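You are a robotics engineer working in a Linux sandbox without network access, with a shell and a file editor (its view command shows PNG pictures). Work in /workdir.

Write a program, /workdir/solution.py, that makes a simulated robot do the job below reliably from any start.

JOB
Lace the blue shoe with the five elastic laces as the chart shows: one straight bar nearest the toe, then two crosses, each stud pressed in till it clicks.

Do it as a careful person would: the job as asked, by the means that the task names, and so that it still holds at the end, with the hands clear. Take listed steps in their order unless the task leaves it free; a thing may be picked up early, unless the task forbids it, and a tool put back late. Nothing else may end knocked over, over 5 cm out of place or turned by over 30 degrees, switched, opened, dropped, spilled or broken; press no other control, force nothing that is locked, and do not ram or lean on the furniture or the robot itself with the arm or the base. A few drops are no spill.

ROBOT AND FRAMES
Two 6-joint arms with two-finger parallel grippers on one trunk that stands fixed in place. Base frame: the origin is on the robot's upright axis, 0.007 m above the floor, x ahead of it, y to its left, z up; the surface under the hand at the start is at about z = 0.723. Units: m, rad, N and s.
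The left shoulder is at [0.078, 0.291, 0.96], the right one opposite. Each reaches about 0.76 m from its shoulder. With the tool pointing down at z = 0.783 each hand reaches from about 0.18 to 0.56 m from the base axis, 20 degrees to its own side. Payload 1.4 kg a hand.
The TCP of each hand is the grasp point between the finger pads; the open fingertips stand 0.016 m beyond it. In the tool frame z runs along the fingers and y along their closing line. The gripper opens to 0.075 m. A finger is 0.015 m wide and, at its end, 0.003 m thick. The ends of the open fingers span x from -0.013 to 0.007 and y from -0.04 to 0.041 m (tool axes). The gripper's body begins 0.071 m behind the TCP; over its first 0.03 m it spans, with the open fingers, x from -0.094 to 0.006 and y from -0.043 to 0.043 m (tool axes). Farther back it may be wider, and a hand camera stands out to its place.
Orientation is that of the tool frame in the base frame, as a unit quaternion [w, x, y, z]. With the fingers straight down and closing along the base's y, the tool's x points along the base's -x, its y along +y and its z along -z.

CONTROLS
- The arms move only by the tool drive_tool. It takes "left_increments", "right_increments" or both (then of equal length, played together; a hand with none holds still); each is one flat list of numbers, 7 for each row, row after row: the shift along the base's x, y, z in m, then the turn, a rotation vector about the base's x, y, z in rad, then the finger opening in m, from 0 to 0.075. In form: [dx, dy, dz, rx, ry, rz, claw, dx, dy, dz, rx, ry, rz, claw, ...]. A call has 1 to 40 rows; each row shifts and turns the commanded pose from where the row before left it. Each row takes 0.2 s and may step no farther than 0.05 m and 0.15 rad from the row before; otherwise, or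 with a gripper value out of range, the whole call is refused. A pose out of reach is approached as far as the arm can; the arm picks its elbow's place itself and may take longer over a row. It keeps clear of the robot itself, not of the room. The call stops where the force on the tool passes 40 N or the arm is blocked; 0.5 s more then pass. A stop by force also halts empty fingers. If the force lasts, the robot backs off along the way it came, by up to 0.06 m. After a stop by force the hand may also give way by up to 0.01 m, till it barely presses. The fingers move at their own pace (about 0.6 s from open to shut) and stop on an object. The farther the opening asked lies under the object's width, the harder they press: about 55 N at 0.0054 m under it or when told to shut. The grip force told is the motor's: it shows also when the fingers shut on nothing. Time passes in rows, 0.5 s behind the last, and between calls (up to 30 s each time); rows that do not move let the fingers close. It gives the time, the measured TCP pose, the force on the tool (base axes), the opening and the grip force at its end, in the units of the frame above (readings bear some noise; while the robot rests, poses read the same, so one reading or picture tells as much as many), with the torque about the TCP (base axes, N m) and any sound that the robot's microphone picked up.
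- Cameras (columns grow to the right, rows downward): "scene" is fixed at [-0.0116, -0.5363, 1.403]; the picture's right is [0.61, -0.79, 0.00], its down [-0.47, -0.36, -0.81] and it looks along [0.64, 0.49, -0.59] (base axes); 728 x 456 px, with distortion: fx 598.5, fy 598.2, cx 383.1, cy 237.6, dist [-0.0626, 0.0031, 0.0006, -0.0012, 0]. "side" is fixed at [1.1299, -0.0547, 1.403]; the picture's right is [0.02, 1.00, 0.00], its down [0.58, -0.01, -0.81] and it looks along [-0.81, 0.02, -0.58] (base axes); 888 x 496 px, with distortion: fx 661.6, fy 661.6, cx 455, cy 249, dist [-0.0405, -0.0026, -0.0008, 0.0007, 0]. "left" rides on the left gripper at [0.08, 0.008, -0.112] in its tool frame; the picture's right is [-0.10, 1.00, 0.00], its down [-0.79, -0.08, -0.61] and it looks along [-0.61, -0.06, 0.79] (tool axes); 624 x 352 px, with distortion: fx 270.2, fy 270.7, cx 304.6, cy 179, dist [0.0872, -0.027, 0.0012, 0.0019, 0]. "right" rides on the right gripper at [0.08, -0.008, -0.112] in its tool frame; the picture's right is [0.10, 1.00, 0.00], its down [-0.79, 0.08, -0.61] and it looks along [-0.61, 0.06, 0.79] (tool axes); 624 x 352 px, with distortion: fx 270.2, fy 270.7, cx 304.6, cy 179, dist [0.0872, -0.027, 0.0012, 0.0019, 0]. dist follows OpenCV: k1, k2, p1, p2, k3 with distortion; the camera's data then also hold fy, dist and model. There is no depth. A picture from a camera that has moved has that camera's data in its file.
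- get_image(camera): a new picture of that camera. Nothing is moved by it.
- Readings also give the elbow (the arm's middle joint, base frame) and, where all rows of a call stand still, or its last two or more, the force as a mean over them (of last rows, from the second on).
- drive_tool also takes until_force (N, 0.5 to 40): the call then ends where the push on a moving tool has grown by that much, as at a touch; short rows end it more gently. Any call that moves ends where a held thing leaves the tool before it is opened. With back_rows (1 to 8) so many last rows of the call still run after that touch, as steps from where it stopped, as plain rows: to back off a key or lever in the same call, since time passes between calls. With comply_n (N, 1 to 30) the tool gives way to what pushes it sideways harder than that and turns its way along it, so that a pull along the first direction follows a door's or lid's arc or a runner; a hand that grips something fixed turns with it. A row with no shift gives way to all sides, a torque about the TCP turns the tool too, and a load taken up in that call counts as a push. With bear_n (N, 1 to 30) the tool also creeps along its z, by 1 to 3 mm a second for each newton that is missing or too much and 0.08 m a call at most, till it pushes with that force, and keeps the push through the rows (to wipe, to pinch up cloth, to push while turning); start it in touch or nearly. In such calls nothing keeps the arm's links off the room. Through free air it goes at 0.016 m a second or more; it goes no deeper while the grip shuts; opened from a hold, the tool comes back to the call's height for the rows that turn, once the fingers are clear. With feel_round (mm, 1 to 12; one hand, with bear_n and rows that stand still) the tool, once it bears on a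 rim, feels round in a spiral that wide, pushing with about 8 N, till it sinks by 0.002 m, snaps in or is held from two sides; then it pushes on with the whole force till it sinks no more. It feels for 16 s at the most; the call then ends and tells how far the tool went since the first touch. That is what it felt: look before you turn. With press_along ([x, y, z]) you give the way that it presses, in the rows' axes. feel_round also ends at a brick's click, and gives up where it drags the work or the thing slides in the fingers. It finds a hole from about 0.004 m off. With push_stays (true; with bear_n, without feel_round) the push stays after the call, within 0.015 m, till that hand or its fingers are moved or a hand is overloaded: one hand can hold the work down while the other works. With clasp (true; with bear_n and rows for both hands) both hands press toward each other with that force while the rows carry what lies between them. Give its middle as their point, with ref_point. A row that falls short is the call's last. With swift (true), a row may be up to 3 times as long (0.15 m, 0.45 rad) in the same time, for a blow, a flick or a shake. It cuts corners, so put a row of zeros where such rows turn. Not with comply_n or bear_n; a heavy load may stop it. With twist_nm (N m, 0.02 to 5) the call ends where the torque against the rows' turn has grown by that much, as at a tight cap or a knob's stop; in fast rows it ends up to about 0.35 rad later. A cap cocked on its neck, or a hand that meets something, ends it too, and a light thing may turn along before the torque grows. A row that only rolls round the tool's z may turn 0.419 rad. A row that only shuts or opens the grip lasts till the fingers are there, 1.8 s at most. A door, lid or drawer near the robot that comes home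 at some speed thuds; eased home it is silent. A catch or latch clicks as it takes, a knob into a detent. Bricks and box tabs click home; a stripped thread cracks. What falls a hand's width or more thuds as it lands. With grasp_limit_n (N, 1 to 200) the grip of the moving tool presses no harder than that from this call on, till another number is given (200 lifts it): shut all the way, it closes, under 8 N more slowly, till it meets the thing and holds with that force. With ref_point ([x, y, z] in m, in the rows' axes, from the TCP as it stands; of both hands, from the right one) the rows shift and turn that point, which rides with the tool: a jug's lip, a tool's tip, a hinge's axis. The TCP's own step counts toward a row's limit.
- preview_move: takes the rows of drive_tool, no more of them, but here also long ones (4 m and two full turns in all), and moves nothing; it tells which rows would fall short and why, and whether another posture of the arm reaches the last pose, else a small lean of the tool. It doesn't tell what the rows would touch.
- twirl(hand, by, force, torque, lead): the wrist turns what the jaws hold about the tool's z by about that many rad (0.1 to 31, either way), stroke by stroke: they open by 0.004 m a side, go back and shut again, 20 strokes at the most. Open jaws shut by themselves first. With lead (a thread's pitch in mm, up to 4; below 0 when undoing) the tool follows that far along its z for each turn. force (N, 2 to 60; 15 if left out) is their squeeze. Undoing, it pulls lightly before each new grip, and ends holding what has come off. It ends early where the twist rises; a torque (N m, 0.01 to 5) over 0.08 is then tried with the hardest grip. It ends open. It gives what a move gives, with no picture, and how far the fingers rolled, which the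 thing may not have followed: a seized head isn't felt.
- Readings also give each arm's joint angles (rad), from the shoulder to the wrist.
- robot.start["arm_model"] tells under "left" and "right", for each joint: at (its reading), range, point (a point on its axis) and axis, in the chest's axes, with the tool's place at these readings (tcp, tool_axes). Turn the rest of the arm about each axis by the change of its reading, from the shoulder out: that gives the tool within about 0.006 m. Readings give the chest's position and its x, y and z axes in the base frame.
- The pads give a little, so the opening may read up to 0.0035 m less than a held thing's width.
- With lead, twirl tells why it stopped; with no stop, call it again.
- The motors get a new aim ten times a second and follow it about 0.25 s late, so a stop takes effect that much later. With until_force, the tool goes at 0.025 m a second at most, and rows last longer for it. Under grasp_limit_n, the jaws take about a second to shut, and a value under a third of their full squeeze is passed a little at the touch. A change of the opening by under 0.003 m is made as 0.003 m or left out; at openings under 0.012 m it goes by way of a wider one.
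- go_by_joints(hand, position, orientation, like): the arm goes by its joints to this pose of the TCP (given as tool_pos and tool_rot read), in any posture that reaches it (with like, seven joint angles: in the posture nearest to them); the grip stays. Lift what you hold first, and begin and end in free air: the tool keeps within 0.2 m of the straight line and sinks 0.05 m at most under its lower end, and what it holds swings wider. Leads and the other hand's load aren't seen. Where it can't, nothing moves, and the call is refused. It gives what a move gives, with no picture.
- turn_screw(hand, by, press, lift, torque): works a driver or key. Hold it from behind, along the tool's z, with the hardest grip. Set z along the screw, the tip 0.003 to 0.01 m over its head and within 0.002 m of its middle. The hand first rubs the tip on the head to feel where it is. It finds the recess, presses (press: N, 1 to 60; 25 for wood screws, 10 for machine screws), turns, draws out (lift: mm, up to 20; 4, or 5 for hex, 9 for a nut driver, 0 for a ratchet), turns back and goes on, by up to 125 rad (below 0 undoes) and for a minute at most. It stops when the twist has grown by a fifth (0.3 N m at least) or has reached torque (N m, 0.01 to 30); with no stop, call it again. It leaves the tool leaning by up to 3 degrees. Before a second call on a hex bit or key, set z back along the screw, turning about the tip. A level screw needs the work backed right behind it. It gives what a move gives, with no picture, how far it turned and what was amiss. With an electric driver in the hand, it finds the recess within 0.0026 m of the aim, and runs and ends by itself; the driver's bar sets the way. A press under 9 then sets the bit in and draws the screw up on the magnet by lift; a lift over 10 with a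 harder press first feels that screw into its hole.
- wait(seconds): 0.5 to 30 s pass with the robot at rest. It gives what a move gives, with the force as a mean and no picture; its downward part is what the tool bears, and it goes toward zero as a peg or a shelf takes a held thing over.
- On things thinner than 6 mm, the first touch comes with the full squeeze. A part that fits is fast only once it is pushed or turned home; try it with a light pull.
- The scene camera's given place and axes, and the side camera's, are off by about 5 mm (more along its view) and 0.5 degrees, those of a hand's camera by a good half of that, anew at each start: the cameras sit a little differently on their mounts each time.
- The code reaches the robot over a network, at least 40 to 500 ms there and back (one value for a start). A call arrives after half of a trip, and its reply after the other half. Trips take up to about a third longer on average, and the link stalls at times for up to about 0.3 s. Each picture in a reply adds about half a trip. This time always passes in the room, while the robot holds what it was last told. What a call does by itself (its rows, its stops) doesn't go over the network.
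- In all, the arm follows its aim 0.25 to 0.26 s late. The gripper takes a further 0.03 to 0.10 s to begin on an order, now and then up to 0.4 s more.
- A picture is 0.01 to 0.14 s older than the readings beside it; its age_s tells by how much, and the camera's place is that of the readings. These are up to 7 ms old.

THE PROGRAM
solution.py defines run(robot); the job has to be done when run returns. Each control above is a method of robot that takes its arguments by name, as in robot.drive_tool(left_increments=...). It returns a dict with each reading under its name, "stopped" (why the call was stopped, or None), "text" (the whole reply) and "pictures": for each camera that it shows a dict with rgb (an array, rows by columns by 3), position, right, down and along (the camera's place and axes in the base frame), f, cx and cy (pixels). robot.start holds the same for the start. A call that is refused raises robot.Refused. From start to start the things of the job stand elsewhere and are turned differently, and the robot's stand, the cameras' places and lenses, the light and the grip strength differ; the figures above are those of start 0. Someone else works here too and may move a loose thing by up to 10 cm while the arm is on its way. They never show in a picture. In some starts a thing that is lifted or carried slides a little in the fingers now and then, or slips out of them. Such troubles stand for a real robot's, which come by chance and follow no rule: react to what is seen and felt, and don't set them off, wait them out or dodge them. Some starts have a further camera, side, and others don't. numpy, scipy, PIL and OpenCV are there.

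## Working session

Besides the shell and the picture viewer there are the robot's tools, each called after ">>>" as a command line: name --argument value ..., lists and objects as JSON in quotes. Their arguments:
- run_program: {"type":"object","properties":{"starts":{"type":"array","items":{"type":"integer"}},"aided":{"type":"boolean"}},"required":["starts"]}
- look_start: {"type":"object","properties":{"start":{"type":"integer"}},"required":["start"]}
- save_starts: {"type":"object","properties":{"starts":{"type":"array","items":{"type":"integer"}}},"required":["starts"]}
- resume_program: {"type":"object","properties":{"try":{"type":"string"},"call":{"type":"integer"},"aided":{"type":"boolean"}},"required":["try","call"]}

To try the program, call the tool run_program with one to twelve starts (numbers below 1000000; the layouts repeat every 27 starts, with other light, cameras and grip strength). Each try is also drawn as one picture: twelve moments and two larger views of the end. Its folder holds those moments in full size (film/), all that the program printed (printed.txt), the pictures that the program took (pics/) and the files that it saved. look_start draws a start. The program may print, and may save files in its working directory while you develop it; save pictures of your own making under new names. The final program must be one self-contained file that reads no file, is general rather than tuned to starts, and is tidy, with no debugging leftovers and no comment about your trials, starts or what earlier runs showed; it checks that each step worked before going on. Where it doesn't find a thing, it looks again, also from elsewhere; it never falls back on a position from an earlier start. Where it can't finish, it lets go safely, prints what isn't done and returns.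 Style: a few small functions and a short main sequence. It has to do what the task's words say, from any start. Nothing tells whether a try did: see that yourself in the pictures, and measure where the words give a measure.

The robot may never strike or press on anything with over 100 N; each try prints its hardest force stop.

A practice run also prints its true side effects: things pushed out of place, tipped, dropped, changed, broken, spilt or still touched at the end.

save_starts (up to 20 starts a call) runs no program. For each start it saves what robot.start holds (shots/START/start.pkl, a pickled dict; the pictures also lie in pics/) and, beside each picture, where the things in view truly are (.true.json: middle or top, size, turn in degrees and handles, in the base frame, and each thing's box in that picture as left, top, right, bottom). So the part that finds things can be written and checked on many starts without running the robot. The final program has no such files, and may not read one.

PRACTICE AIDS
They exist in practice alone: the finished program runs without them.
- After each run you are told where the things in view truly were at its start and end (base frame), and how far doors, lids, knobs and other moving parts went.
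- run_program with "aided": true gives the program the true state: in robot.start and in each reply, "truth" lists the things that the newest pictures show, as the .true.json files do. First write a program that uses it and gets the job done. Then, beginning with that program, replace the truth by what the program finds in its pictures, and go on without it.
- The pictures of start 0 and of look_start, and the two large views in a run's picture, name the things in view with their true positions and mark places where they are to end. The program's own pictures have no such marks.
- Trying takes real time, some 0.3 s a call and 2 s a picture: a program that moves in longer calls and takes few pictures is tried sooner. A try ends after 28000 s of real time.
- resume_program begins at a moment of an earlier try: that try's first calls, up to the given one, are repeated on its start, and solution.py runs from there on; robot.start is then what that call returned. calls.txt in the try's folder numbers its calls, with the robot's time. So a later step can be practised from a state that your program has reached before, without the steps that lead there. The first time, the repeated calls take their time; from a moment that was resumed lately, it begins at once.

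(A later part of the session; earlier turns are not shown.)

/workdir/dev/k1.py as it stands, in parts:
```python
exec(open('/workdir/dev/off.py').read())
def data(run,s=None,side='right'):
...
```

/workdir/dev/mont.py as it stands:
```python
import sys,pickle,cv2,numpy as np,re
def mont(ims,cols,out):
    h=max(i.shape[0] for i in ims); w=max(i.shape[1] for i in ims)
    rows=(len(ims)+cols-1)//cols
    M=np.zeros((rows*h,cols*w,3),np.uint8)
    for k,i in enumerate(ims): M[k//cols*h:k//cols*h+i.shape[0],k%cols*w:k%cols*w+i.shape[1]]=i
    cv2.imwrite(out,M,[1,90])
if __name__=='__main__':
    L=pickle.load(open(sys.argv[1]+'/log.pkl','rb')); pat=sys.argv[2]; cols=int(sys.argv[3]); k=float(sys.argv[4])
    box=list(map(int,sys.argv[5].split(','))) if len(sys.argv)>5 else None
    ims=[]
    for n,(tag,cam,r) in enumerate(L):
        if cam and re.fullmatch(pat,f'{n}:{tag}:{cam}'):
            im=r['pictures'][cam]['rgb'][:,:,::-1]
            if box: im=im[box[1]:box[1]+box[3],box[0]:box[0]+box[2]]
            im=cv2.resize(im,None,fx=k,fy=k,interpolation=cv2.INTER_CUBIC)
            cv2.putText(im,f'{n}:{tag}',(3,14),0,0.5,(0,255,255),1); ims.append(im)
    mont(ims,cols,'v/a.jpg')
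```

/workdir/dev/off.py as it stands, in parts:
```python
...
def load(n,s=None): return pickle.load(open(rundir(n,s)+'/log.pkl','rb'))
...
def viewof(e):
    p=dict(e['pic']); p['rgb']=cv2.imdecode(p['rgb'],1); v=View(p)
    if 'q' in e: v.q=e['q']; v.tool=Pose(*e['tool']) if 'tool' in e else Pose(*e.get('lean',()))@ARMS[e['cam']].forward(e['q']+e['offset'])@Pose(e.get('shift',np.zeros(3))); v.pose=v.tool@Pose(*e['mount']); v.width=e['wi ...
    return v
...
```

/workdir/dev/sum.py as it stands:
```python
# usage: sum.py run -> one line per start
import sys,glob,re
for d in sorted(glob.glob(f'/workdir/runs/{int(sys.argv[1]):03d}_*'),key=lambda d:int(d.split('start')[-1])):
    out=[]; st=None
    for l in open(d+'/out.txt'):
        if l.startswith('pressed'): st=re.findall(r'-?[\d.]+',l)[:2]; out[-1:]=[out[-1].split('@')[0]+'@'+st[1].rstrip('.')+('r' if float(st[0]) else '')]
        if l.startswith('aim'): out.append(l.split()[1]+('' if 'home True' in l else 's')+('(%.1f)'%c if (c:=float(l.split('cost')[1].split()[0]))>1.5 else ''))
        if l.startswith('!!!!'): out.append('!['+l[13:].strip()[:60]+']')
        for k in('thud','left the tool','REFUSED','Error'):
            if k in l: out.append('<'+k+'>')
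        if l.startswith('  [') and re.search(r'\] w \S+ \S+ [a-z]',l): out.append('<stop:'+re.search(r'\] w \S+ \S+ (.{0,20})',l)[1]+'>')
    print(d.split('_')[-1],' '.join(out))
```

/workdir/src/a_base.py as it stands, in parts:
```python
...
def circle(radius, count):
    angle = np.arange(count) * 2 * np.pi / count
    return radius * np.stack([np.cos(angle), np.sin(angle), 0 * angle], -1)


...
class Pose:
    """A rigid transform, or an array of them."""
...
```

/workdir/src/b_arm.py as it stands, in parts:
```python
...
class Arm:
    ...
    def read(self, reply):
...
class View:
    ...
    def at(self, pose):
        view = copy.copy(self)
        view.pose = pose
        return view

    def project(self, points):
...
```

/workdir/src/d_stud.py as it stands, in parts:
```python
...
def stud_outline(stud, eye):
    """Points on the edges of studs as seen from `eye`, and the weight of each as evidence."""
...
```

```bash
cd /workdir; python dev/sum.py 34
```

```text
start2 ![the right hand holds no stud check_held<close_on<hand_over<a] 5@36r <stop:stopped in row 10 (r> 5@24 0@24 ![the right hand holds no stud check_held<close_on<hand_over<a] 7@24 1s(1.5) 1@24 6@24 2@24 ![the right hand holds no stud check_held<close_on<hand_over<a] 9@31 3s(1.6) 3@31 ![the stud is not where it was refind<close_on<hand_over<advan] 8@36r 4s 4@24
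start31 ![the right hand holds no stud check_held<close_on<hand_over<a] ![the right hand holds no stud check_held<close_on<hand_over<a] 0@14 5s 5@24 2@24 6s(1.6) 6@24 ![the right hand holds no stud check_held<close_on<hand_over<a] 1@24 7@31 4@24 8s 8@24 3@24 9s 9@37
start33 0@24 5@31 5@24 2@24 6@24 1@24 ![the right hand holds no stud check_held<close_on<take_loose<] ![the right hand holds no stud check_held<close_on<take_loose<] ![the right hand holds no stud check_held<close_on<take_loose<] ![the right hand holds no stud check_held<close_on<take_loose<] ![the right hand holds no stud check_held<close_on<take_loose<] ![the right hand holds no stud check_held<close_on<take_loose<] <Error> <Error>
start34 5@24 0@36r 0@36r 0@24 7@24 1s(1.7) 1@24 6@24 2@24 9@14 3@31 8@24 ![the right hand holds no stud check_held<close_on<take_loose<] <stop:stopped in row 1 (ri> ![the right hand holds no stud check_held<close_on<take_loose<] ![the loose stud cannot be made out find_loose<take_from_shoe<] ![the loose stud cannot be made out find_loose<take_from_shoe<] ![the loose stud cannot be made out find_loose<take_from_shoe<] ![the loose stud cannot be made out find_loose<take_from_shoe<] <Error> <Error>
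start35 0@24 5@24 ![the stud is not where it was refind<close_on<hand_over<advan] 2@14 6@24 1@24 7@24 4@31 8@31 ![the laces in the holder cannot be made out check_holder<take] ![the laces in the holder cannot be made out check_holder<take] ![the laces in the holder cannot be made out check_holder<take] ![the laces in the holder cannot be made out check_holder<take] ![the laces in the holder cannot be made out check_holder<take] <Error> <Error>
start36 5@24 0@24 7@24 1@24 6@24 2@31 9@24 3s 3@31 8@24 ![the right hand holds no stud check_held<close_on<take_loose<] 4s(2.4) 4@31
start37 0@24 5@31 <REFUSED> 2@24 6@31 1@36r ![the right hand holds no stud check_held<close_on<take_loose<] ![the right hand holds no stud check_held<close_on<take_loose<] ![the loose stud cannot be made out find_loose<take_from_shoe<] ![the loose stud cannot be made out find_loose<take_from_shoe<] ![the loose stud cannot be made out find_loose<take_from_shoe<] ![the loose stud cannot be made out find_loose<take_from_shoe<] <Error> <Error>
start40 5@24 0@24 7@24 1@24 6@24 2s 2@14 9@37 9@24 ![the right hand cannot reach there move<lift<seat<advance<lac] 9@14 9@24 ![the right hand cannot reach there move<lift<seat<advance<lac] 9@14 9@31 ![the right hand cannot reach there move<lift<seat<advance<lac] 9@31 9@37 ![the right hand cannot reach there move<lift<seat<advance<lac] 9@14 9@31 ![the right hand cannot reach there move<lift<seat<advance<lac] 9@31 9@31 ![the right hand cannot reach there move<lift<seat<advance<lac] <Error> <Error>
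```

```bash
cd /workdir && grep -n -m1 -B32 '^!!!!' runs/034_start31/out.txt | cut -c1-170 | grep -v "best for the"; grep -n -B14 '^!!!!' runs/034_start2/out.txt | cut -c1-170 | grep -E "refind|grasp|!!!|w 0.0[01]"
```

```text
142-  [67] r t=183.9 lag [ 11  28 -20  14 -15  13] F [-8.0, -4.8, 2.7] w 0.05 0.1  
143-   best to look -1.126
145-  [69] r t=186.8 lag [ 13 -40  17 -20  15  12] F [5.3, 3.7, -4.4] w 0.05 0.0  
146-spot [450.   200.   896.07] 0.561
147-dangling [ 1.46  0.39 -4.86 -0.2   0.4  -3.7 ] [ 0.07  0.99 -0.08] [ 0.12  0.99 -0.  ]
148-dangling [ 2.16  2.68 -4.72]
149-   TRUE [0.446, 0.218, 0.95] yaw -165.0 tilt 20
150-   TRUE [0.451, 0.206, 0.898] yaw 5.0 tilt 96
151-   best to take hold of the stud 0.088
152-grasp [ 0.97  0.   15.71] [0.09 0.   1.  ] [ 0.  1. -0.]
154-  [71] r t=190.3 lag [-11  29 -17  13  14 -11] F [-7.3, -4.4, 3.1] w 0.02 0.0  
155-  [72] r t=192.6 lag [ 13  33 -16 -20  19  16] F [-4.9, -4.1, 4.0] w 0.02 0.1  
156-settle [-0.47  3.25 -0.33] [-1.41 -5.64 -1.18  1.37 -3.67 -4.41]
157-refind [-0.5   0.25  0.03] 0.899
158-  [74] r t=194.7 lag [ 12  29 -23 -15  18  15] F [-5.9, -5.4, 4.1] w 0.02 0.0  
159-settle [ 0.68 -0.81 -0.53] [ 0.08 -0.14  4.02 -3.55 -0.91 -1.11]
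160-  [75] r t=196.4 lag [ 12  25 -21  20  12   8] F [-6.0, -5.1, 3.3] w 0.02 0.0  
161-settle [-0.31 -1.07  0.39] [ 0.88  3.73  0.06 -5.52  5.7   5.87]
162-refind [ 0.25 -1.25 -0.11] 0.751
163-  [77] r t=198.3 lag [ 11 -32  13  16 -16 -17] F [5.1, 3.6, -4.6] w 0.02 0.1  
164-settle [ 1.23 -3.26 -0.25] [ 1.04  3.93  3.2   0.11 -0.65  5.07]
165-  [78] r t=200.0 lag [-11 -34 -16  14 -10 -13] F [-2.5, -0.2, -2.4] w 0.02 0.1  
166-settle [ 0.54 -1.33  0.08] [-0.32  4.29 -4.57  2.23 -6.41 -0.97]
167-refind [ 0.25 -1.49 -0.12] 0.721
168-  [80] r t=201.9 lag [ 12 -36  15 -19  16  13] F [7.2, 4.8, -4.9] w 0.02 0.0  
169-settle [ 0.23 -3.28  0.03] [ 0.36  5.26 -0.26  1.05  1.03 -1.61]
170-  [81] r t=203.6 lag [ 11 -38   9 -14 -15  14] F [7.6, 5.0, -5.7] w 0.02 0.0  
171-settle [ 1.62 -4.49 -0.82] [ 0.67  5.    6.11 -3.99 -2.02 -1.6 ]
172-refind [ 0.75 -1.74 -0.15] 0.702
173-  [83] r t=204.9 lag [ 11 -37   9 -14 -10  14] F [5.8, 4.1, -4.5] w 0.0 42.4  
174:!!!! TROUBLE the right hand holds no stud check_held<close_on<hand_over<advance<lace
175-refind [1.5  0.5  0.02] 0.985
180-refind [-0.75 -1.24 -0.11] 0.84
185-refind [0.25 0.5  0.04] 0.876
187:!!!! TROUBLE the right hand holds no stud check_held<close_on<hand_over<advance<lace
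429-refind [ 0.   -1.24 -0.12] 0.887
432-refind [2.25 0.5  0.01] 0.952
437-refind [1.   0.25 0.01] 0.853
439:!!!! TROUBLE the right hand holds no stud check_held<close_on<hand_over<advance<lace
881-refind [-0.5  -1.   -0.09] 0.777
886-refind [ 1.5  -1.49 -0.14] 0.705
891-refind [-0.5  -2.5  -0.16] 0.513
893:!!!! TROUBLE the right hand holds no stud check_held<close_on<hand_over<advance<lace
1158-refind [ 0.5  -0.99 -0.17] 0.86
1163-refind [-0.75  0.5   0.06] 0.433
1168-refind [-0.5   0.5   0.05] 0.118
1169:!!!! TROUBLE the stud is not where it was refind<close_on<hand_over<advance<lace
```

```bash
cd /workdir && python dev/show.py 34:31 68-82 zoom 3
```

```text
6
```

View /workdir/v/a.jpg

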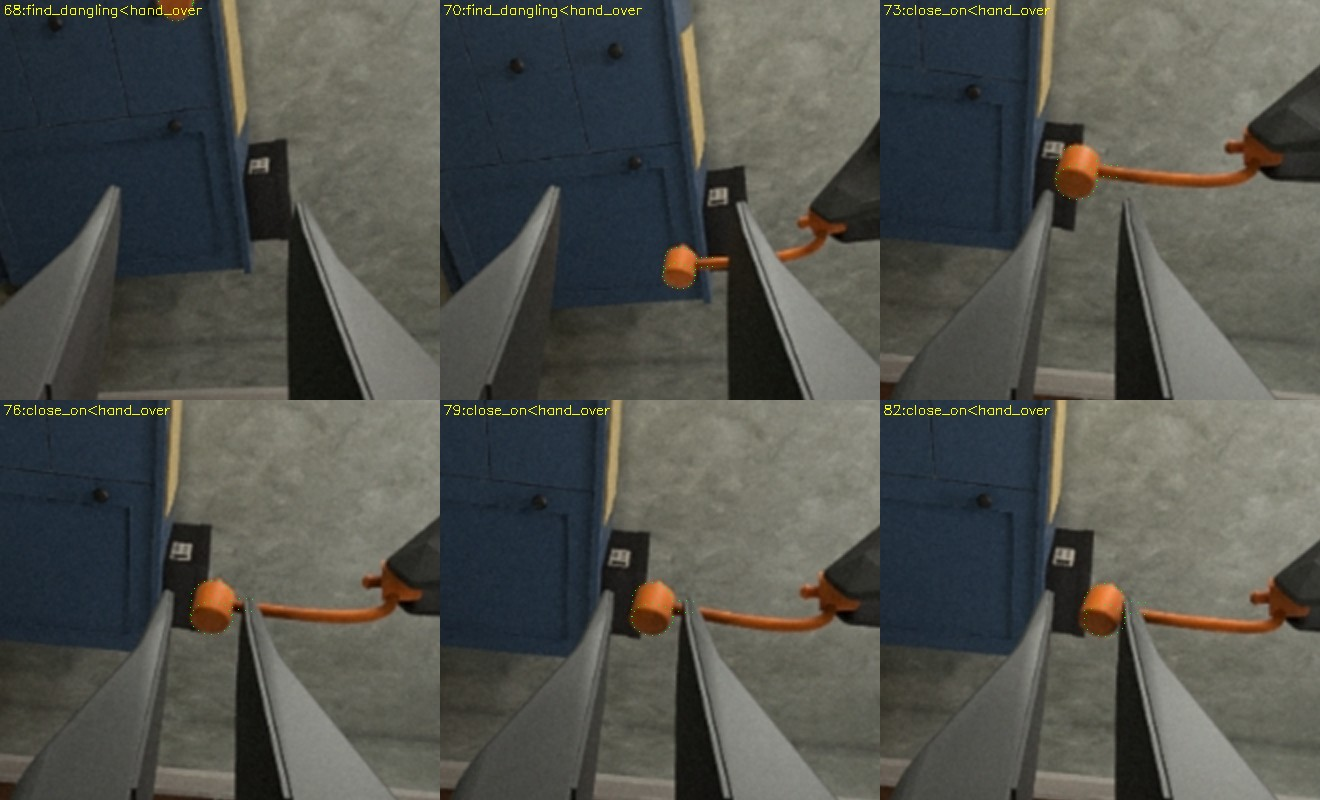

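```bash
cd /workdir && cat > /tmp/t6.py <<'E'
import pickle,glob,numpy as np
np.set_printoptions(precision=2,suppress=True,linewidth=200)
rows=[]
for d in glob.glob('/workdir/runs/03[34]_*'):
    M=pickle.load(open(d+'/log.pkl','rb'))['mov']
    M=[m for m in M if m['side']=='right']
    for a,b in zip(M,M[1:]):
        if b['call']-a['call']>2: continue
        ta,tb=(a['command']-a['q'])*1e3,(b['command']-b['q'])*1e3
        if abs(ta).max()>50 or abs(tb).max()>50: continue
        rows.append((ta,tb,(b['q']-a['q'])*1e3,(b['command']-a['command'])*1e3,b['lag'][0]*1e3,b['lag'][1]*1e3))
R=np.array(rows); pickle.dump(R,open('/tmp/R.pkl','wb')); print(R.shape)
for j in range(6):
    ta,tb,dq,dc,lp,lm=R[:,:,j].T
    lag=np.where(dc>0,lp,lm); want=dc+ta-lag   # intended move
    for name,sel in (('same',(ta*dc>0)),('rev',(ta*dc<0)&(abs(dc)>abs(ta)))):
        for lo,hi in ((1,4),(4,10),(10,40),(40,2000)):
            s=sel&(abs(want)>lo)&(abs(want)<hi)&(want*dc>0)&(abs(ta)>0.5*abs(lag))
            if s.sum()<10: continue
            sg=np.sign(dc[s]); e=(tb-lag)[s]*sg
            prev=(abs(ta)-abs(np.where(ta>0,lp,lm)))[s]
            A=np.c_[prev,np.ones(s.sum())]; c=np.linalg.lstsq(A,e,rcond=None)[0]
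            print(j,name,lo,hi,s.sum(),'mean %.1f sd %.1f | coef %.2f %.1f resid %.1f | stuck %.2f'%(e.mean(),e.std(),*c,(e-A@c).std(),(abs(dq[s])<0.6).mean()))
E
python /tmp/t6.py
```

```text
(2401, 6, 6)
0 same 1 4 279 mean 0.5 sd 1.9 | coef 0.54 -0.0 resid 1.7 | stuck 0.33
0 same 4 10 137 mean 2.9 sd 3.8 | coef 0.69 1.8 resid 3.4 | stuck 0.19
0 same 10 40 152 mean 1.2 sd 4.5 | coef 1.34 0.5 resid 3.8 | stuck 0.00
0 same 40 2000 293 mean 0.2 sd 2.0 | coef 0.19 0.2 resid 1.9 | stuck 0.00
0 rev 1 4 170 mean -0.1 sd 2.0 | coef -0.06 -0.1 resid 2.0 | stuck 0.21
0 rev 4 10 92 mean 1.8 sd 3.6 | coef -0.42 1.7 resid 3.5 | stuck 0.02
0 rev 10 40 163 mean 0.6 sd 3.3 | coef -0.04 0.5 resid 3.3 | stuck 0.00
0 rev 40 2000 529 mean -0.2 sd 2.1 | coef -0.09 -0.2 resid 2.1 | stuck 0.00
1 same 1 4 181 mean 0.1 sd 3.2 | coef 0.64 -0.6 resid 3.1 | stuck 0.33
1 same 4 10 166 mean 1.2 sd 4.5 | coef 0.49 0.3 resid 4.2 | stuck 0.19
1 same 10 40 231 mean 2.4 sd 8.6 | coef 1.08 1.9 resid 7.2 | stuck 0.03
1 same 40 2000 378 mean -3.0 sd 10.8 | coef -0.16 -2.8 resid 10.8 | stuck 0.00
1 rev 1 4 112 mean 0.2 sd 3.2 | coef -0.35 -0.4 resid 3.2 | stuck 0.31
1 rev 4 10 115 mean 0.9 sd 5.0 | coef 0.41 2.2 resid 4.9 | stuck 0.10
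1 rev 10 40 158 mean 0.9 sd 6.3 | coef 0.38 1.6 resid 6.2 | stuck 0.02
1 rev 40 2000 566 mean -0.1 sd 8.3 | coef 0.45 0.2 resid 8.1 | stuck 0.00
2 same 1 4 165 mean -1.6 sd 3.7 | coef 0.38 -1.9 resid 3.6 | stuck 0.19
2 same 4 10 138 mean -1.3 sd 5.0 | coef 0.06 -1.4 resid 5.0 | stuck 0.10
2 same 10 40 150 mean -1.5 sd 8.6 | coef 0.02 -1.5 resid 8.6 | stuck 0.01
2 same 40 2000 441 mean -0.9 sd 8.7 | coef 0.14 -0.8 resid 8.7 | stuck 0.00
2 rev 1 4 148 mean -0.9 sd 4.2 | coef 0.35 -0.4 resid 4.2 | stuck 0.14
2 rev 4 10 128 mean -1.2 sd 7.8 | coef -0.80 -3.1 resid 7.5 | stuck 0.05
2 rev 10 40 80 mean -1.9 sd 9.1 | coef -0.60 -3.0 resid 8.8 | stuck 0.00
2 rev 40 2000 552 mean -1.1 sd 8.2 | coef -0.23 -1.1 resid 8.2 | stuck 0.00
3 same 1 4 113 mean -1.9 sd 4.8 | coef 0.23 -2.1 resid 4.8 | stuck 0.12
3 same 4 10 143 mean 1.3 sd 6.7 | coef 0.23 0.6 resid 6.7 | stuck 0.18
3 same 10 40 318 mean 3.6 sd 9.4 | coef 0.70 1.6 resid 8.4 | stuck 0.04
3 same 40 2000 524 mean 0.0 sd 6.6 | coef 0.03 0.0 resid 6.6 | stuck 0.00
3 rev 1 4 80 mean -0.7 sd 5.6 | coef 0.48 -0.2 resid 5.5 | stuck 0.12
3 rev 4 10 123 mean -0.1 sd 7.5 | coef -0.47 -1.5 resid 7.3 | stuck 0.11
3 rev 10 40 103 mean 2.0 sd 9.8 | coef -0.09 2.0 resid 9.8 | stuck 0.02
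3 rev 40 2000 444 mean -0.9 sd 6.2 | coef -0.15 -0.9 resid 6.2 | stuck 0.00
4 same 1 4 264 mean -0.7 sd 3.4 | coef 0.31 -1.0 resid 3.3 | stuck 0.33
4 same 4 10 177 mean 1.8 sd 4.1 | coef 0.72 -0.1 resid 3.6 | stuck 0.21
4 same 10 40 127 mean 1.6 sd 7.2 | coef 0.75 0.4 resid 6.5 | stuck 0.03
4 same 40 2000 284 mean 1.5 sd 6.6 | coef 0.37 1.9 resid 6.5 | stuck 0.00
4 rev 1 4 208 mean -0.3 sd 4.3 | coef -0.30 -0.8 resid 4.3 | stuck 0.19
4 rev 4 10 124 mean 1.1 sd 4.4 | coef -0.50 -0.6 resid 4.2 | stuck 0.11
4 rev 10 40 74 mean -2.5 sd 5.5 | coef -0.52 -3.0 resid 5.1 | stuck 0.01
4 rev 40 2000 519 mean -0.9 sd 4.4 | coef -0.30 -0.8 resid 4.3 | stuck 0.00
5 same 1 4 237 mean -1.2 sd 2.8 | coef 0.23 -1.4 resid 2.8 | stuck 0.22
5 same 4 10 140 mean -0.5 sd 3.3 | coef 0.38 -0.9 resid 3.2 | stuck 0.07
5 same 10 40 99 mean -1.3 sd 3.2 | coef 0.04 -1.3 resid 3.2 | stuck 0.00
5 same 40 2000 415 mean 0.5 sd 3.1 | coef -0.05 0.5 resid 3.1 | stuck 0.00
5 rev 1 4 251 mean -0.6 sd 3.0 | coef -0.49 -1.3 resid 3.0 | stuck 0.24
5 rev 4 10 165 mean -0.8 sd 4.0 | coef -0.38 -1.5 resid 3.9 | stuck 0.03
5 rev 10 40 110 mean -2.4 sd 7.9 | coef -0.59 -3.0 resid 7.8 | stuck 0.00
5 rev 40 2000 376 mean 0.6 sd 3.0 | coef -0.13 0.6 resid 3.0 | stuck 0.00
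```

```bash
cd /workdir && cat > /tmp/t7.py <<'E'
import glob,re,numpy as np,sys
np.set_printoptions(precision=1,suppress=True,linewidth=200)
num=lambda l:[float(x) for x in re.findall(r'-?\d+\.?\d*(?:e-?\d+)?',l)]
allg=[];S=[]
for d in sorted(glob.glob('/workdir/runs/%s_*'%sys.argv[1])):
    kind=None;seq=None
    for l in open(d+'/out.txt'):
        if l.startswith('holder'): kind='H'
        if l.startswith('dangling'): kind='D'
        if l.startswith('loose'): kind='L'
        if l.startswith('grasp'): seq=[];g=num(l);rf=[]
        elif seq is not None:
            if l.startswith('settle'): seq.append(num(l)); S.append((kind,num(l)))
            if l.startswith('refind'): rf.append(num(l))
            if l.startswith('held') or l.startswith('!!!!'):
                if seq: allg.append((kind,d[-7:],l[0]=='h',len(seq),np.array(seq[-1][:3]),np.array(rf)[1:,1].sum() if len(rf)>1 else 0,g,num(l)[-1] if l[0]=='h' else 0))
                seq=None
for k in 'HDL':
    E=np.array([s for kk,s in S if kk==k]); print(k,'settle rms',np.sqrt((E**2).mean(0)),'median',np.median(abs(E),0))
    G=[g for g in allg if g[0]==k]; print('  n',len(G),'ok',sum(g[2] for g in G),'moves',np.mean([g[3] for g in G]),'final rms',np.sqrt(np.mean([g[4]**2 for g in G],0)),'moved sd',np.std([g[7] for g in G]))
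    for g in G:
        if not g[2]: print('    FAIL',g[1],g[3],g[4],round(g[5],1),np.array(g[6]))
E
python /tmp/t7.py 03[34]
```

```text
H settle rms [1.8 0.8 1.1 1.2 3.3 4.9 5.8 3.4 2.7] median [0.9 0.5 0.4 0.7 1.4 2.9 4.4 2.3 1.9]
  n 44 ok 44 moves 3.659090909090909 final rms [1.6 0.4 0.9] moved sd 0.802411139232025
D settle rms [1.  1.8 0.6 1.4 3.1 3.3 5.  3.2 3. ] median [0.6 1.2 0.4 0.9 2.  2.1 3.3 2.  2.1]
  n 52 ok 44 moves 4.9423076923076925 final rms [1.  1.4 0.5] moved sd 0.5332716926903697
    FAIL _start2 7 [0.5 1.9 0.3] -0.2 [ 1.   0.  15.7 -0.1  0.   1.  -0.  -1.  -0. ]
    FAIL _start2 6 [-0.3  0.8  0.4] -0.5 [ 1.   0.  15.7 -0.1  0.   1.  -0.  -1.  -0. ]
    FAIL _start2 7 [ 2.8 -4.7 -0.2] -5.0 [ 1.   0.  15.7 -0.1  0.   1.  -0.3  1.  -0. ]
    FAIL _start2 5 [-1.   2.5 -0.1] 1.0 [ 1.   0.  15.7  0.   0.   1.  -0.3 -1.   0. ]
    FAIL start31 7 [ 1.6 -4.5 -0.8] -4.5 [ 1.   0.  15.7  0.1  0.   1.   0.   1.  -0. ]
    FAIL start31 5 [-0.2 -2.   0. ] -3.2 [ 1.   0.  15.7  0.   0.   1.   0.   1.   0. ]
    FAIL start31 7 [ 0.8 -1.3 -0.3] 0.0 [ 1.   0.  15.7  0.1  0.   1.  -0.3  1.   0. ]
    FAIL start35 1 [ 0.5 -0.1 -1. ] 0 [ 1.   0.  15.7  0.1  0.   1.  -0.7  0.7  0.1]
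L settle rms [ 2.8  1.4  4.1  4.4  8.7  6.8 18.9  4.   3.6] median [1.1 0.6 1.  1.3 3.3 4.  6.  2.2 2.3]
  n 70 ok 59 moves 5.071428571428571 final rms [2.4 1.2 3.8] moved sd 0.6699619239866074
    FAIL start33 7 [ -5.7   7.5 -10. ] -7.9 [ 1.9  0.  14.   0.9  0.   0.3  0.3 -0.3 -0.9]
    FAIL start33 7 [ 5.9  2.  -8.9] 0.0 [ 1.4  0.  15.3  0.8  0.   0.6 -0.  -1.   0. ]
    FAIL start33 8 [ -4.2  -0.1 -16.1] -4.0 [ 1.9  0.  13.3  0.9  0.  -0.3  0.3  0.5  0.8]
    FAIL start33 8 [  2.2   2.8 -10.6] -1.2 [ 2.   0.  13.3  0.9  0.  -0.3  0.2 -0.7  0.7]
    FAIL start33 8 [ -7.2   0.  -13.2] -4.4 [ 1.3  0.  14.8 -0.3  0.   1.  -0.8 -0.5 -0.2]
    FAIL start33 7 [ 7.9 -1.  -7.8] 0.0 [ 1.2  0.  15.7  0.6  0.   0.8 -0.  -1.   0. ]
    FAIL start34 8 [ 7.3 -0.5 -7.9] -0.5 [ 1.3  0.  15.6  0.7  0.   0.7 -0.2  1.   0.2]
    FAIL start34 8 [-2.8  2.2 -5.5] -1.2 [ 2.2  0.  13.   1.   0.   0.  -0.   0.   1. ]
    FAIL start36 8 [ 6.2  1.  -6.2] 0.0 [ 1.3  0.  15.6  0.7  0.   0.7 -0.2  1.   0.2]
    FAIL start37 7 [ 5.9  0.9 -4. ] 3.7 [ 1.   0.  15.9  0.4  0.   0.9 -0.2 -1.   0.1]
    FAIL start37 7 [-0.7 -1.2 -1.3] 2.7 [ 1.2  0.  15.5 -0.5  0.   0.9 -0.9  0.  -0.5]
```

```bash
cd /workdir && grep -n -m1 -B30 '^!!!!' runs/034_start2/out.txt | cut -c1-150 | grep -v "best "; grep -A1 -E "^dangling \[[^]]*\]$" runs/034_start2/out.txt | grep dangling;  grep -E "^dangling .*\] \[" runs/034_start{2,36}/out.txt | cut -c10-; grep -E "ERR" runs/034_start2/out.txt | head -5
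```

```text
158-  [77] r t=199.6 lag [  7 -32  11 -21   9  13] F [4.4, 2.8, -4.5] w 0.05 0.0  
159-spot [451.5  203.   900.27] 0.501
160-dangling [ 0.2   2.87 -1.86  1.27  4.87 -2.16] [-0.02  1.   -0.03] [ 0.04  1.   -0.08]
161-dangling [ 1.55  0.85 -1.57]
162-   TRUE [0.446, 0.217, 0.956] yaw -178.0 tilt 7
163-   TRUE [0.447, 0.204, 0.904] yaw 1.0 tilt 95
165-grasp [ 1.03  0.   15.71] [-0.09  0.    1.  ] [-0. -1. -0.]
167-  [79] r t=203.0 lag [ -9  29 -21  16 -14  17] F [-5.7, -3.5, 2.8] w 0.02 0.0  
168-  [80] r t=205.3 lag [  8  26 -18  22  11  12] F [-4.8, -5.8, 3.1] w 0.02 0.1  
169-settle [ 0.82 -2.16  0.22] [-0.28  0.55 -2.85 -6.9   1.74  3.04]
170-refind [0.25 0.5  0.05] 0.973
171-  [82] r t=207.4 lag [  9  25 -16  22  13 -16] F [-4.1, -5.6, 3.2] w 0.02 0.0  
172-settle [ 0.88 -1.21  0.2 ] [-1.22  1.89 -3.93 -4.16 -1.26  2.37]
173-  [83] r t=209.0 lag [  9 -29  17  20  10 -15] F [3.0, 3.0, -3.6] w 0.02 0.1  
174-settle [ 0.9  -0.51  0.29] [-0.25  1.58 -3.39 -0.91  2.4   0.41]
175-refind [1.5  0.5  0.02] 0.985
176-  [85] r t=210.9 lag [  7  27  10 -18  -9 -10] F [-0.5, -0.3, 2.8] w 0.02 0.0  
177-settle [-2.47  0.41  0.22] [ 1.74 -0.94  4.18 -1.81 -6.2  -4.59]
178-  [86] r t=212.5 lag [-10  22 -16  23  13  11] F [-5.2, -4.3, 4.1] w 0.02 0.0  
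179-settle [-0.61  1.75  0.54] [ 0.88  5.17 -1.85 -3.19 -1.39  2.94]
180-refind [-0.75 -1.24 -0.11] 0.84
181-  [88] r t=214.4 lag [ -7 -32 -17  20  14 -13] F [-2.3, -0.2, -2.9] w 0.02 0.0  
182-settle [ 1.15  1.87 -0.7 ] [-2.5   3.65 -0.97  0.42 -0.81 -1.53]
183-  [89] r t=216.1 lag [  9 -34 -13  18  12  12] F [0.5, -1.5, -2.6] w 0.02 0.1  
184-settle [0.53 1.95 0.3 ] [-0.15  4.38 -3.15  2.32  1.31  0.05]
185-refind [0.25 0.5  0.04] 0.876
186-  [91] r t=217.3 lag [  9 -34 -14  18  12  12] F [-0.5, -0.8, -3.3] w 0.0 40.2  
187:!!!! TROUBLE the right hand holds no stud check_held<close_on<hand_over<advance<lace
dangling [ 1.55  0.85 -1.57]
dangling [ 2.84 -1.63 -1.53]
dangling [3.05 2.55 0.34]
dangling [ 2.35  0.33 -1.04]
dangling [ 2.51 -1.35 -1.04]
dangling [1.66 5.67 1.25]
dangling [ 2.45  2.06 -0.61]
dangling [ 2.36  0.98 -0.36]
dangling [ 4.62  1.66 -4.7 ]
start2/out.txt:dangling [ 0.2   2.87 -1.86  1.27  4.87 -2.16] [-0.02  1.   -0.03] [ 0.04  1.   -0.08]
start2/out.txt:dangling [ 1.8  -0.03 -1.64  2.66  1.18 -2.1 ] [ 0.05  1.   -0.07] [ 0.04  1.   -0.06]
start2/out.txt:dangling [1.74 4.62 0.29 2.98 3.74 0.29] [ 0.01  1.   -0.02] [-0.06  0.99 -0.08]
start2/out.txt:dangling [ 0.57  3.12 -0.76  2.16  3.47 -1.57] [0.09 1.   0.  ] [-0.01  1.   -0.06]
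start2/out.txt:dangling [ 1.49  0.17 -1.    2.44 -0.13 -1.22] [-0.04  1.   -0.01] [-0.07  0.99 -0.11]
start2/out.txt:dangling [1.19 2.86 0.97 0.12 3.69 1.23] [ 0.16  0.99 -0.04] [ 0.17  0.98 -0.05]
start2/out.txt:dangling [ 2.65  3.2  -0.47  1.41  0.78 -0.77] [ 0.23  0.97 -0.1 ] [ 0.15  0.99 -0.02]
start2/out.txt:dangling [ 1.82  1.69 -0.17  2.29  1.56 -0.57] [0.04 1.   0.02] [0.04 1.   0.03]
start2/out.txt:dangling [ 3.72  2.85 -4.63  4.48  2.74 -4.87] [ 0.02  1.   -0.03] [ 0.07  1.   -0.01]
start36/out.txt:dangling [-0.22  1.51 -7.5   0.81  3.2  -4.66] [-0.02  1.    0.02] [ 0.09  0.99 -0.04]
start36/out.txt:dangling [ 0.87  2.56 -4.23  1.85  1.94 -1.71] [0.04 1.   0.05] [ 0.03  1.   -0.04]
start36/out.txt:dangling [ 0.46  1.09 -5.    0.96  1.2  -2.11] [-0.04  1.    0.01] [ 0.07  1.   -0.  ]
start36/out.txt:dangling [-3.37  3.04 -7.2  -1.38  3.19 -4.97] [-0.05  1.    0.01] [ 0.04  0.99 -0.14]
start36/out.txt:dangling [-2.3   1.4  -8.54 -1.79  1.22 -6.47] [-0.05  1.    0.03] [ 0.01  0.99 -0.14]
   ERR true-believed [-6.01  3.76 -6.69] tilt 0 vs 0
   ERR true-believed [-3.86 -1.83 -4.49] tilt 7 vs 7
   ERR true-believed [-3.07 -1.07 -5.65] tilt 7 vs 7
   ERR true-believed [-6.71 -4.78  1.08] tilt 100 vs 86
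   ERR true-believed [-3.49 -1.11  0.76] tilt 34 vs 27
```

```bash
cd /workdir && for s in 33 37; do grep -n -m1 -B34 '^!!!!' runs/034_start$s/out.txt | cut -c1-150 | grep -v "best to look\|best for the.* 0\.\|^[0-9]*-spot" | sed 's/lag.*F//' | tail -24; done
```

```text
579-   ERR true-believed [ 6.31 -5.11  7.92] tilt 31 vs 80
580-   best to take hold of the stud 1.714
581-grasp [ 1.95  0.   14.01] [0.94 0.   0.34] [ 0.33 -0.26 -0.91]
583-  [290] r t=653.8  [8.8, -0.9, 0.2] w 0.02 0.1  
584-  [291] r t=656.1  [-8.1, 0.5, 1.2] w 0.02 0.0  
585-settle [ 0.45 -0.16 -0.28] [-0.68 -2.44  5.29 -5.33 -4.38  3.65]
586-refind [-1.5  -1.74 -0.22] 0.372
587-  [293] r t=658.2  [-8.7, -0.5, 4.1] w 0.02 0.0  
588-settle [-0.77  2.46 -7.72] [ -6.16 -15.45  -7.82  22.66  -5.82  -4.26]
589-  [294] r t=660.1  [-1.7, -2.2, 8.3] w 0.02 0.0  
590-settle [-0.67  2.48 -7.54] [ -5.91 -15.43  -6.89  20.75  -5.91  -4.27]
591-refind [-0.5  -3.23 -0.38] 0.484
592-  [296] r t=662.2  [-2.4, -4.6, 12.6] w 0.02 0.1  
593-settle [-3.2   3.09 -8.69] [-12.38 -16.07  -9.38  23.69  -8.71  -8.99]
594-  [297] r t=664.0  [-2.8, -4.5, 11.9] w 0.02 0.0  
595-settle [-3.22  3.03 -8.63] [-12.41 -15.85  -9.52  24.51  -8.64  -5.95]
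596-refind [-4.75 -3.95 -0.66] 0.732
597-  [299] r t=666.3  [-2.6, -6.2, 13.5] w 0.02 0.1  
598-settle [ -5.8    7.59 -10.25] [-19.25 -19.52  -8.08   8.29 -13.27  -1.7 ]
599-  [300] r t=668.5  [-3.7, -4.9, 12.9] w 0.02 0.1  
600-settle [ -5.67   7.49 -10.04] [-18.23 -21.25  -3.59   3.16 -11.06   3.32]
601-refind [-0.25 -0.74 -0.13] 0.718
602-  [302] r t=669.8  [-5.9, -3.7, 10.7] w 0.003 51.5  
603:!!!! TROUBLE the right hand holds no stud check_held<close_on<take_loose<take_from_shoe<advance<lace
584-   ERR true-believed [ 1.8   1.24 -5.33] tilt 34 vs 34
585-   best to take hold of the stud 1.536
586-grasp [ 0.99  0.   15.88] [0.42 0.   0.91] [-0.23 -0.97  0.11]
588-  [292] r t=668.1  [-9.3, -2.7, -1.4] w 0.02 0.0  
589-  [293] r t=670.4  [-11.6, -1.6, -1.1] w 0.02 0.1  
590-settle [ 1.14 -0.1  -1.6 ] [-0.31  0.44 -6.57 11.72 -4.22 -1.99]
591-refind [-1.5   0.75  0.04] 0.928
592-  [295] r t=672.8  [-10.8, -0.8, 1.2] w 0.02 0.0  
593-settle [ 5.51  0.22 -6.66] [  3.99  -3.28 -15.36  41.89  -5.18   1.77]
594-  [296] r t=674.7  [5.3, 4.7, 8.7] w 0.02 0.1  
595-settle [ 5.41  0.25 -5.88] [  5.18  -2.66 -12.6   38.63  -0.71   1.65]
596-refind [-1.    2.99  0.26] 0.899
597-  [298] r t=676.9  [-13.1, -0.2, 2.3] w 0.02 0.1  
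598-settle [ 5.52  0.25 -4.74] [ 4.93 -9.24  2.95 24.5   0.85  1.51]
599-  [299] r t=678.8  [-12.6, -1.2, 2.2] w 0.02 0.0  
600-settle [ 5.52  0.27 -4.66] [ 4.92 -9.06  2.98 24.42  0.84  1.51]
601-refind [-0.75  0.75  0.06] 1.001
602-  [301] r t=681.0  [-13.6, 0.4, 3.5] w 0.02 0.0  
603-settle [ 5.8   0.56 -4.3 ] [ 5.26 -3.16 -4.85 32.06  0.98  2.68]
604-  [302] r t=682.9  [-3.8, 2.6, 6.2] w 0.02 0.1  
605-settle [ 5.88  0.88 -3.98] [ 5.86 -2.55 -4.15 31.52  0.71  0.76]
606-refind [0. 0. 0.] 0.999
607-  [304] r t=684.3  [-3.0, 2.3, 4.0] w 0.0 40.6  
608:!!!! TROUBLE the right hand holds no stud check_held<close_on<take_loose<take_from_shoe<advance<lace
```

```bash
cd /workdir && cat > dev/two.py <<'E'
# usage: two.py cols run:start:calls ... -> zoomed crops around the fingertips, small
exec(open('/workdir/dev/off.py').read())
ims=[]
for spec in sys.argv[2:]:
    r,s,cs=spec.split(':'); D=load(r,s)
    for e in D['log']:
        if not any(int(p.partition('-')[0])<=e['call']<=int(p.partition('-')[2] or p) for p in cs.split(',')): continue
        v=viewof(e); k=2; im=cv2.resize(v.rgb,None,fx=k,fy=k,interpolation=cv2.INTER_CUBIC).clip(0,255).astype(np.uint8)[:,:,::-1].copy()
        for p,R,sp,sR in e.get('draw',[]):
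            pts,w=stud_outline(Pose(sp,sR),p)
            for px in v.at(Pose(p,R)).project(pts.reshape(-1,3))[w.ravel()>0.1]: cv2.circle(im,tuple(((px+0.5)*k).astype(int)),0,(0,255,0),-1)
        im=im[170:440,460:780].copy(); cv2.putText(im,f"{s}/{e['call']}:{e['tag'][:20]}",(3,14),0,0.45,(0,255,255),1); ims.append(im)
mont(ims,int(sys.argv[1]),'v/a.jpg'); print(len(ims))
E
grep -E "^loose|^find_stud" runs/034_start33/out.txt | sed -n 5,6p;grep -E "^loose|^find_stud" runs/034_start37/out.txt | sed -n 5,6p; python dev/two.py 4 34:33:282-298 34:37:284-300
```

```text
find_stud [([0.2, 1.0, -0.2], 0.43), ([-0.2, -1.0, 0.2], 0.39), ([0.3, -0.9, -0.2], 0.34), ([-0.7, 0.2, 0.7], 0.34), ([0.3, -0.6, -0.7], 0.33)]
loose [28.22 10.59 22.91] [ 0.21  0.96 -0.17] [-0.58  0.27  0.77] 0.435
find_stud [([-0.5, -0.3, -0.8], 0.8), ([-0.5, -0.3, -0.8], 0.8), ([-0.4, -0.3, -0.9], 0.79), ([-0.4, -0.3, -0.8], 0.77), ([-0.5, -0.8, 0.4], 0.68)]
loose [30.12 34.07 23.7 ] [-0.47 -0.31 -0.83] [ 0.3  -0.94  0.18] 0.8
14
```

View /workdir/v/a.jpg

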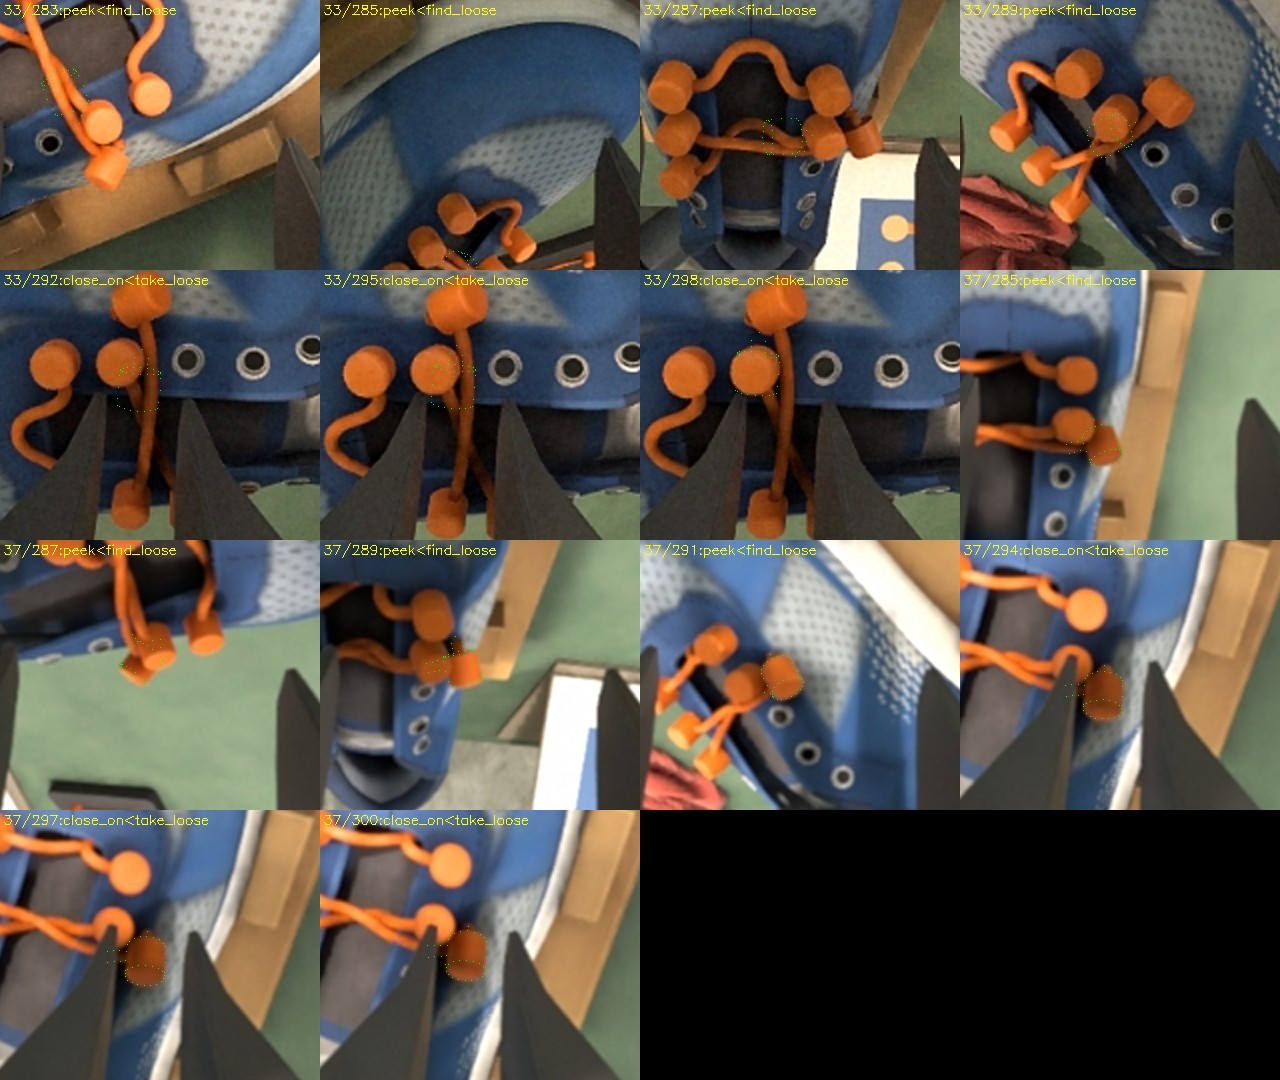

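```bash
cd /workdir && f(){ cut -c1-230 | grep -v "best to look\|best for the.* 0\.\|spot" | sed 's/lag.*F \[/[/; s/  */ /g'; }; grep -m1 -B26 -A5 'stopped in' runs/034_start34/out.txt | f; echo ======; grep -m1 -B28 -A3 'stopped in' runs/034_start2/out.txt | f | grep -v "^ \[.*\] w 0.01 5[0-9.]* *$"; echo =====; grep -m1 -B4 -A36 '^aim 9' runs/034_start40/out.txt | f
```

```text
 [553] r t=1136.4 [-7.9, 2.4, 1.2] w 0.02 0.0 
settle [ 6.81 1.23 -3.4 ] [ -4.41 -11.89 13.58 20.26 3.65 -4.7 ]
 [554] r t=1138.1 [-9.4, 2.2, 1.9] w 0.02 0.1 
settle [ 5.28 0.81 -3.46] [-4.39 -4.81 0.71 26.34 3.6 -3.75]
refind [-0.25 0.5 0.02] 0.92
 [556] r t=1140.2 [-10.5, 0.5, 2.7] w 0.02 0.0 
settle [ 7.61 0.2 -7.99] [-12.89 -12.11 2.49 39.6 1.25 -5.21]
 [557] r t=1142.0 [-12.6, 0.0, 3.1] w 0.02 0.1 
settle [ 7.43 0.19 -7.86] [-12.92 -5.27 -8.25 48.94 1.19 -2.24]
refind [ 0.25 -0.25 -0.02] 0.988
 [559] r t=1143.8 [-5.4, -3.3, 6.6] w 0.02 0.1 
settle [ 7.42 0.12 -8.03] [-13.37 -4.13 -10.47 51.14 1.2 -0.69]
 [560] r t=1145.6 [-2.5, -4.5, 6.9] w 0.02 0.1 
settle [ 7.53 0.3 -7.94] [-13.23 -4.58 -9.35 50.53 1.01 1.32]
refind [ 0.25 -0.25 -0.02] 0.989
 [562] r t=1147.5 [0.9, -6.8, 9.7] w 0.02 0.1 
settle [ 7.27 0.02 -8.13] [-13.99 -4.13 -10.49 50.35 1.11 3.75]
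 [563] r t=1149.3 [1.7, -7.1, 10.4] w 0.02 0.1 
settle [ 7.35 -0.52 -7.86] [-16.08 -4.4 -7.17 46.86 -3.51 -0.9 ]
refind [0. 0. 0.] 1.007
 [565] r t=1150.4 [0.0, -2.1, 3.9] w 0.0 39.5 
!!!! TROUBLE the right hand holds no stud check_held<close_on<take_loose<take_from_shoe<advance<lace
 [567] l t=1152.2 [0.0, 0.2, 0.2] w 0.03 0.0 
 [569] l t=1155.5 [0.1, -0.3, -3.4] w 0.03 0.1 
 [570] l t=1157.5 [0.2, 0.8, 3.2] w 0.03 0.1 
 [573] r t=1160.3 [-1.2, -1.1, 0.5] w 0.015 0.0 stopped in row 1 (right hand): the force on the tool passed its limit at 85 N (the readings are from after the stop); the commanded pose is now the m
 [575] r t=1163.7 [7.6, -3.4, -0.7] w 0.015 0.1 ['stops so far: 1, the hardest at 85 N']
 [576] r t=1168.0 [5.2, -1.1, 0.9] w 0.015 0.1 ['stops so far: 1, the hardest at 85 N']
==== STATE 577 seated [5, 0, 7, 1, 6, 2, 9, 3, 8]
======
==== STATE 123 seated []
lay [0.12 0.2 0.3 0.41 0.51]
 [124] r t=282.9 [-6.5, -1.5, -2.2] w 0.011 51.9 
 [125] r t=283.8 [-6.5, -1.6, -2.8] w 0.011 52.0 
 [126] r t=286.4 [0.4, 1.2, 3.0] w 0.011 51.9 
 [127] r t=290.9 [5.7, 1.3, -0.9] w 0.011 52.0 
held [ 1.46 -0. 16.46] [ 0. -0. 1.] 0.125 moved 0.0
 ERR true-believed [-3.49 -1.11 0.76] tilt 34 vs 27
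aim 5 [1, 2, 3, 5, 7, 9] [-0.27 0.27 0.22] cost 0.008 home True turn [0. 0. 0.]
 [129] r t=293.0 [-4.5, -0.8, 1.9] w 0.011 52.0 
settle [ 0.43 -0.44 0.14] [-0.11 -1.27 3.04 -1.74 0.3 -0.38]
 [130] r t=294.7 [-3.8, -0.2, 4.5] w 0.011 51.8 
 [131] r t=296.9 [-5.2, 1.8, 10.4] w 0.011 52.5 
pressed [ 0. 14.] [ 1.23 0.36 -2.56]
 [132] r t=299.1 [-7.4, 3.8, 19.6] w 0.011 51.5 
pressed [ 0. 24.] [ 1.77 0.43 -1.3 ]
 [133] r t=301.4 [-11.5, 4.6, 25.2] w 0.011 51.4 
pressed [ 0. 31.] [ 3.29 -0.18 0.06]
 [134] r t=303.6 [-11.4, 7.8, 27.1] w 0.011 51.5 
pressed [ 0. 37.] [7.84 0.87 5.35]
 [135] r t=305.9 [-11.4, 5.8, 26.8] w 0.011 51.6 
pressed [ 0.15 36. ] [ 7.65 -0.03 4.84]
 [136] r t=308.1 [-16.2, 8.5, 29.7] w 0.011 52.1 
pressed [-0.15 36. ] [ 8.32 -0.54 6.1 ]
 [137] r t=310.6 [-5.2, 4.7, 25.8] w 0.011 52.1 
pressed [ 0.3 36. ] [ 7.29 -1.94 1.67]
 [138] r t=313.7 [-2.3, 1.9, 3.1] w 0.011 51.7 stopped in row 10 (right hand): the force on the tool passed its limit at 41 N (the readings are from after the stop); the commanded pose is now
 TRUE [0.444, -0.166, 0.837] yaw 173.0 tilt 53
 [140] r t=316.6 [1.9, -0.7, -3.5] w 0.011 52.3 ['stops so far: 1, the hardest at 41 N']
=====
 [379] r t=819.8 [2.6, 0.7, 1.4] w 0.01 55.9 
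held [ 2.41 0. 16.37] [0. 0. 1.] 0.318 moved 0.2
 ERR true-believed [-3.98 0.74 1.8 ] tilt 48 vs 48
aim 9 [8] [-0.08 0.12 -0.46] cost 0.053 home True turn [0. 0. 0.]
 [381] r t=821.8 [0.4, 3.2, -0.9] w 0.01 56.0 
settle [ 7.5 -0.78 0.3 ] [ 8.4 8.35 6.24 7.67 -3.55 0.52]
 [382] r t=823.6 [-1.9, 1.0, -3.1] w 0.01 56.1 
settle [ 2.08 1.95 -1.33] [ 4.17 7.44 -11.47 6.09 -5.38 0.63]
 [383] r t=825.2 [5.4, 4.1, -2.3] w 0.01 56.6 
settle [ 2.02 1.99 -1.27] [ 4.19 -3.57 8.57 -14.01 -5.22 -6.56]
 [384] r t=826.8 [-12.4, -2.5, -2.1] w 0.01 56.6 
settle [ 1.94 0.84 -1.01] [ 2.91 3.33 -4.52 4.72 -5.4 4.1 ]
 [385] r t=828.4 [10.4, 6.8, 0.1] w 0.01 56.2 
 [386] r t=830.6 [-9.6, 4.3, 8.2] w 0.01 56.3 
pressed [ 0. 14.] [-2.49 3.78 -0.46]
 [387] r t=832.8 [-5.4, 9.3, 16.0] w 0.01 56.2 
pressed [ 0. 24.] [-3.2 5.39 3.35]
 [388] r t=835.0 [-12.1, 12.3, 21.7] w 0.01 55.4 
pressed [ 0. 31.] [-3.43 6.29 5.36]
 [389] r t=837.2 [-8.6, 15.0, 25.4] w 0.01 56.1 
pressed [ 0. 37.] [-4.34 8.61 8.1 ]
 [390] r t=838.9 [9.8, 5.3, 5.4] w 0.01 55.8 
 TRUE [0.539, -0.346, 0.854] yaw -178.0 tilt 83
 [391] r t=840.9 [-11.7, -6.2, -2.7] w 0.01 56.2 
 [392] r t=843.1 [9.3, 3.5, -4.0] w 0.01 56.3 
held [ 1.22 0. 15.63] [0. 0. 1.] -0.077 moved -1.4
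 ERR true-believed [-5.63 1.79 0.53] tilt 82 vs 48
aim 9 [8] [ 0.68 -0.06 1.08] cost 0.061 home True turn [0. 0. 0.]
 [394] r t=845.1 [9.8, 3.1, -2.3] w 0.01 56.4 
settle [5.73 0.3 3.64] [ 0.41 14.08 -0.88 3.01 -5.33 2.57]
 [395] r t=846.9 [12.4, 4.9, -3.2] w 0.01 56.0 
settle [5.31 0.14 3.55] [-0.09 12.07 1.14 1.04 -5.48 0.57]
 [396] r t=848.5 [2.7, 1.6, -6.2] w 0.01 55.7 
settle [5.25 0.05 3.63] [-0.3 11.72 1.8 0.66 -5.32 0.64]
 [397] r t=850.1 [-1.1, -0.5, -6.1] w 0.01 56.0 
settle [4.43 0.13 3.87] [-1.86 12.29 -1.13 1.49 -5.62 0.5 ]
 [398] r t=851.7 [8.5, 4.3, -3.3] w 0.01 55.6 
 [399] r t=853.9 [-5.9, 5.2, 8.0] w 0.01 55.6 
pressed [ 0. 14.] [-2.06 4.9 2.42]
```

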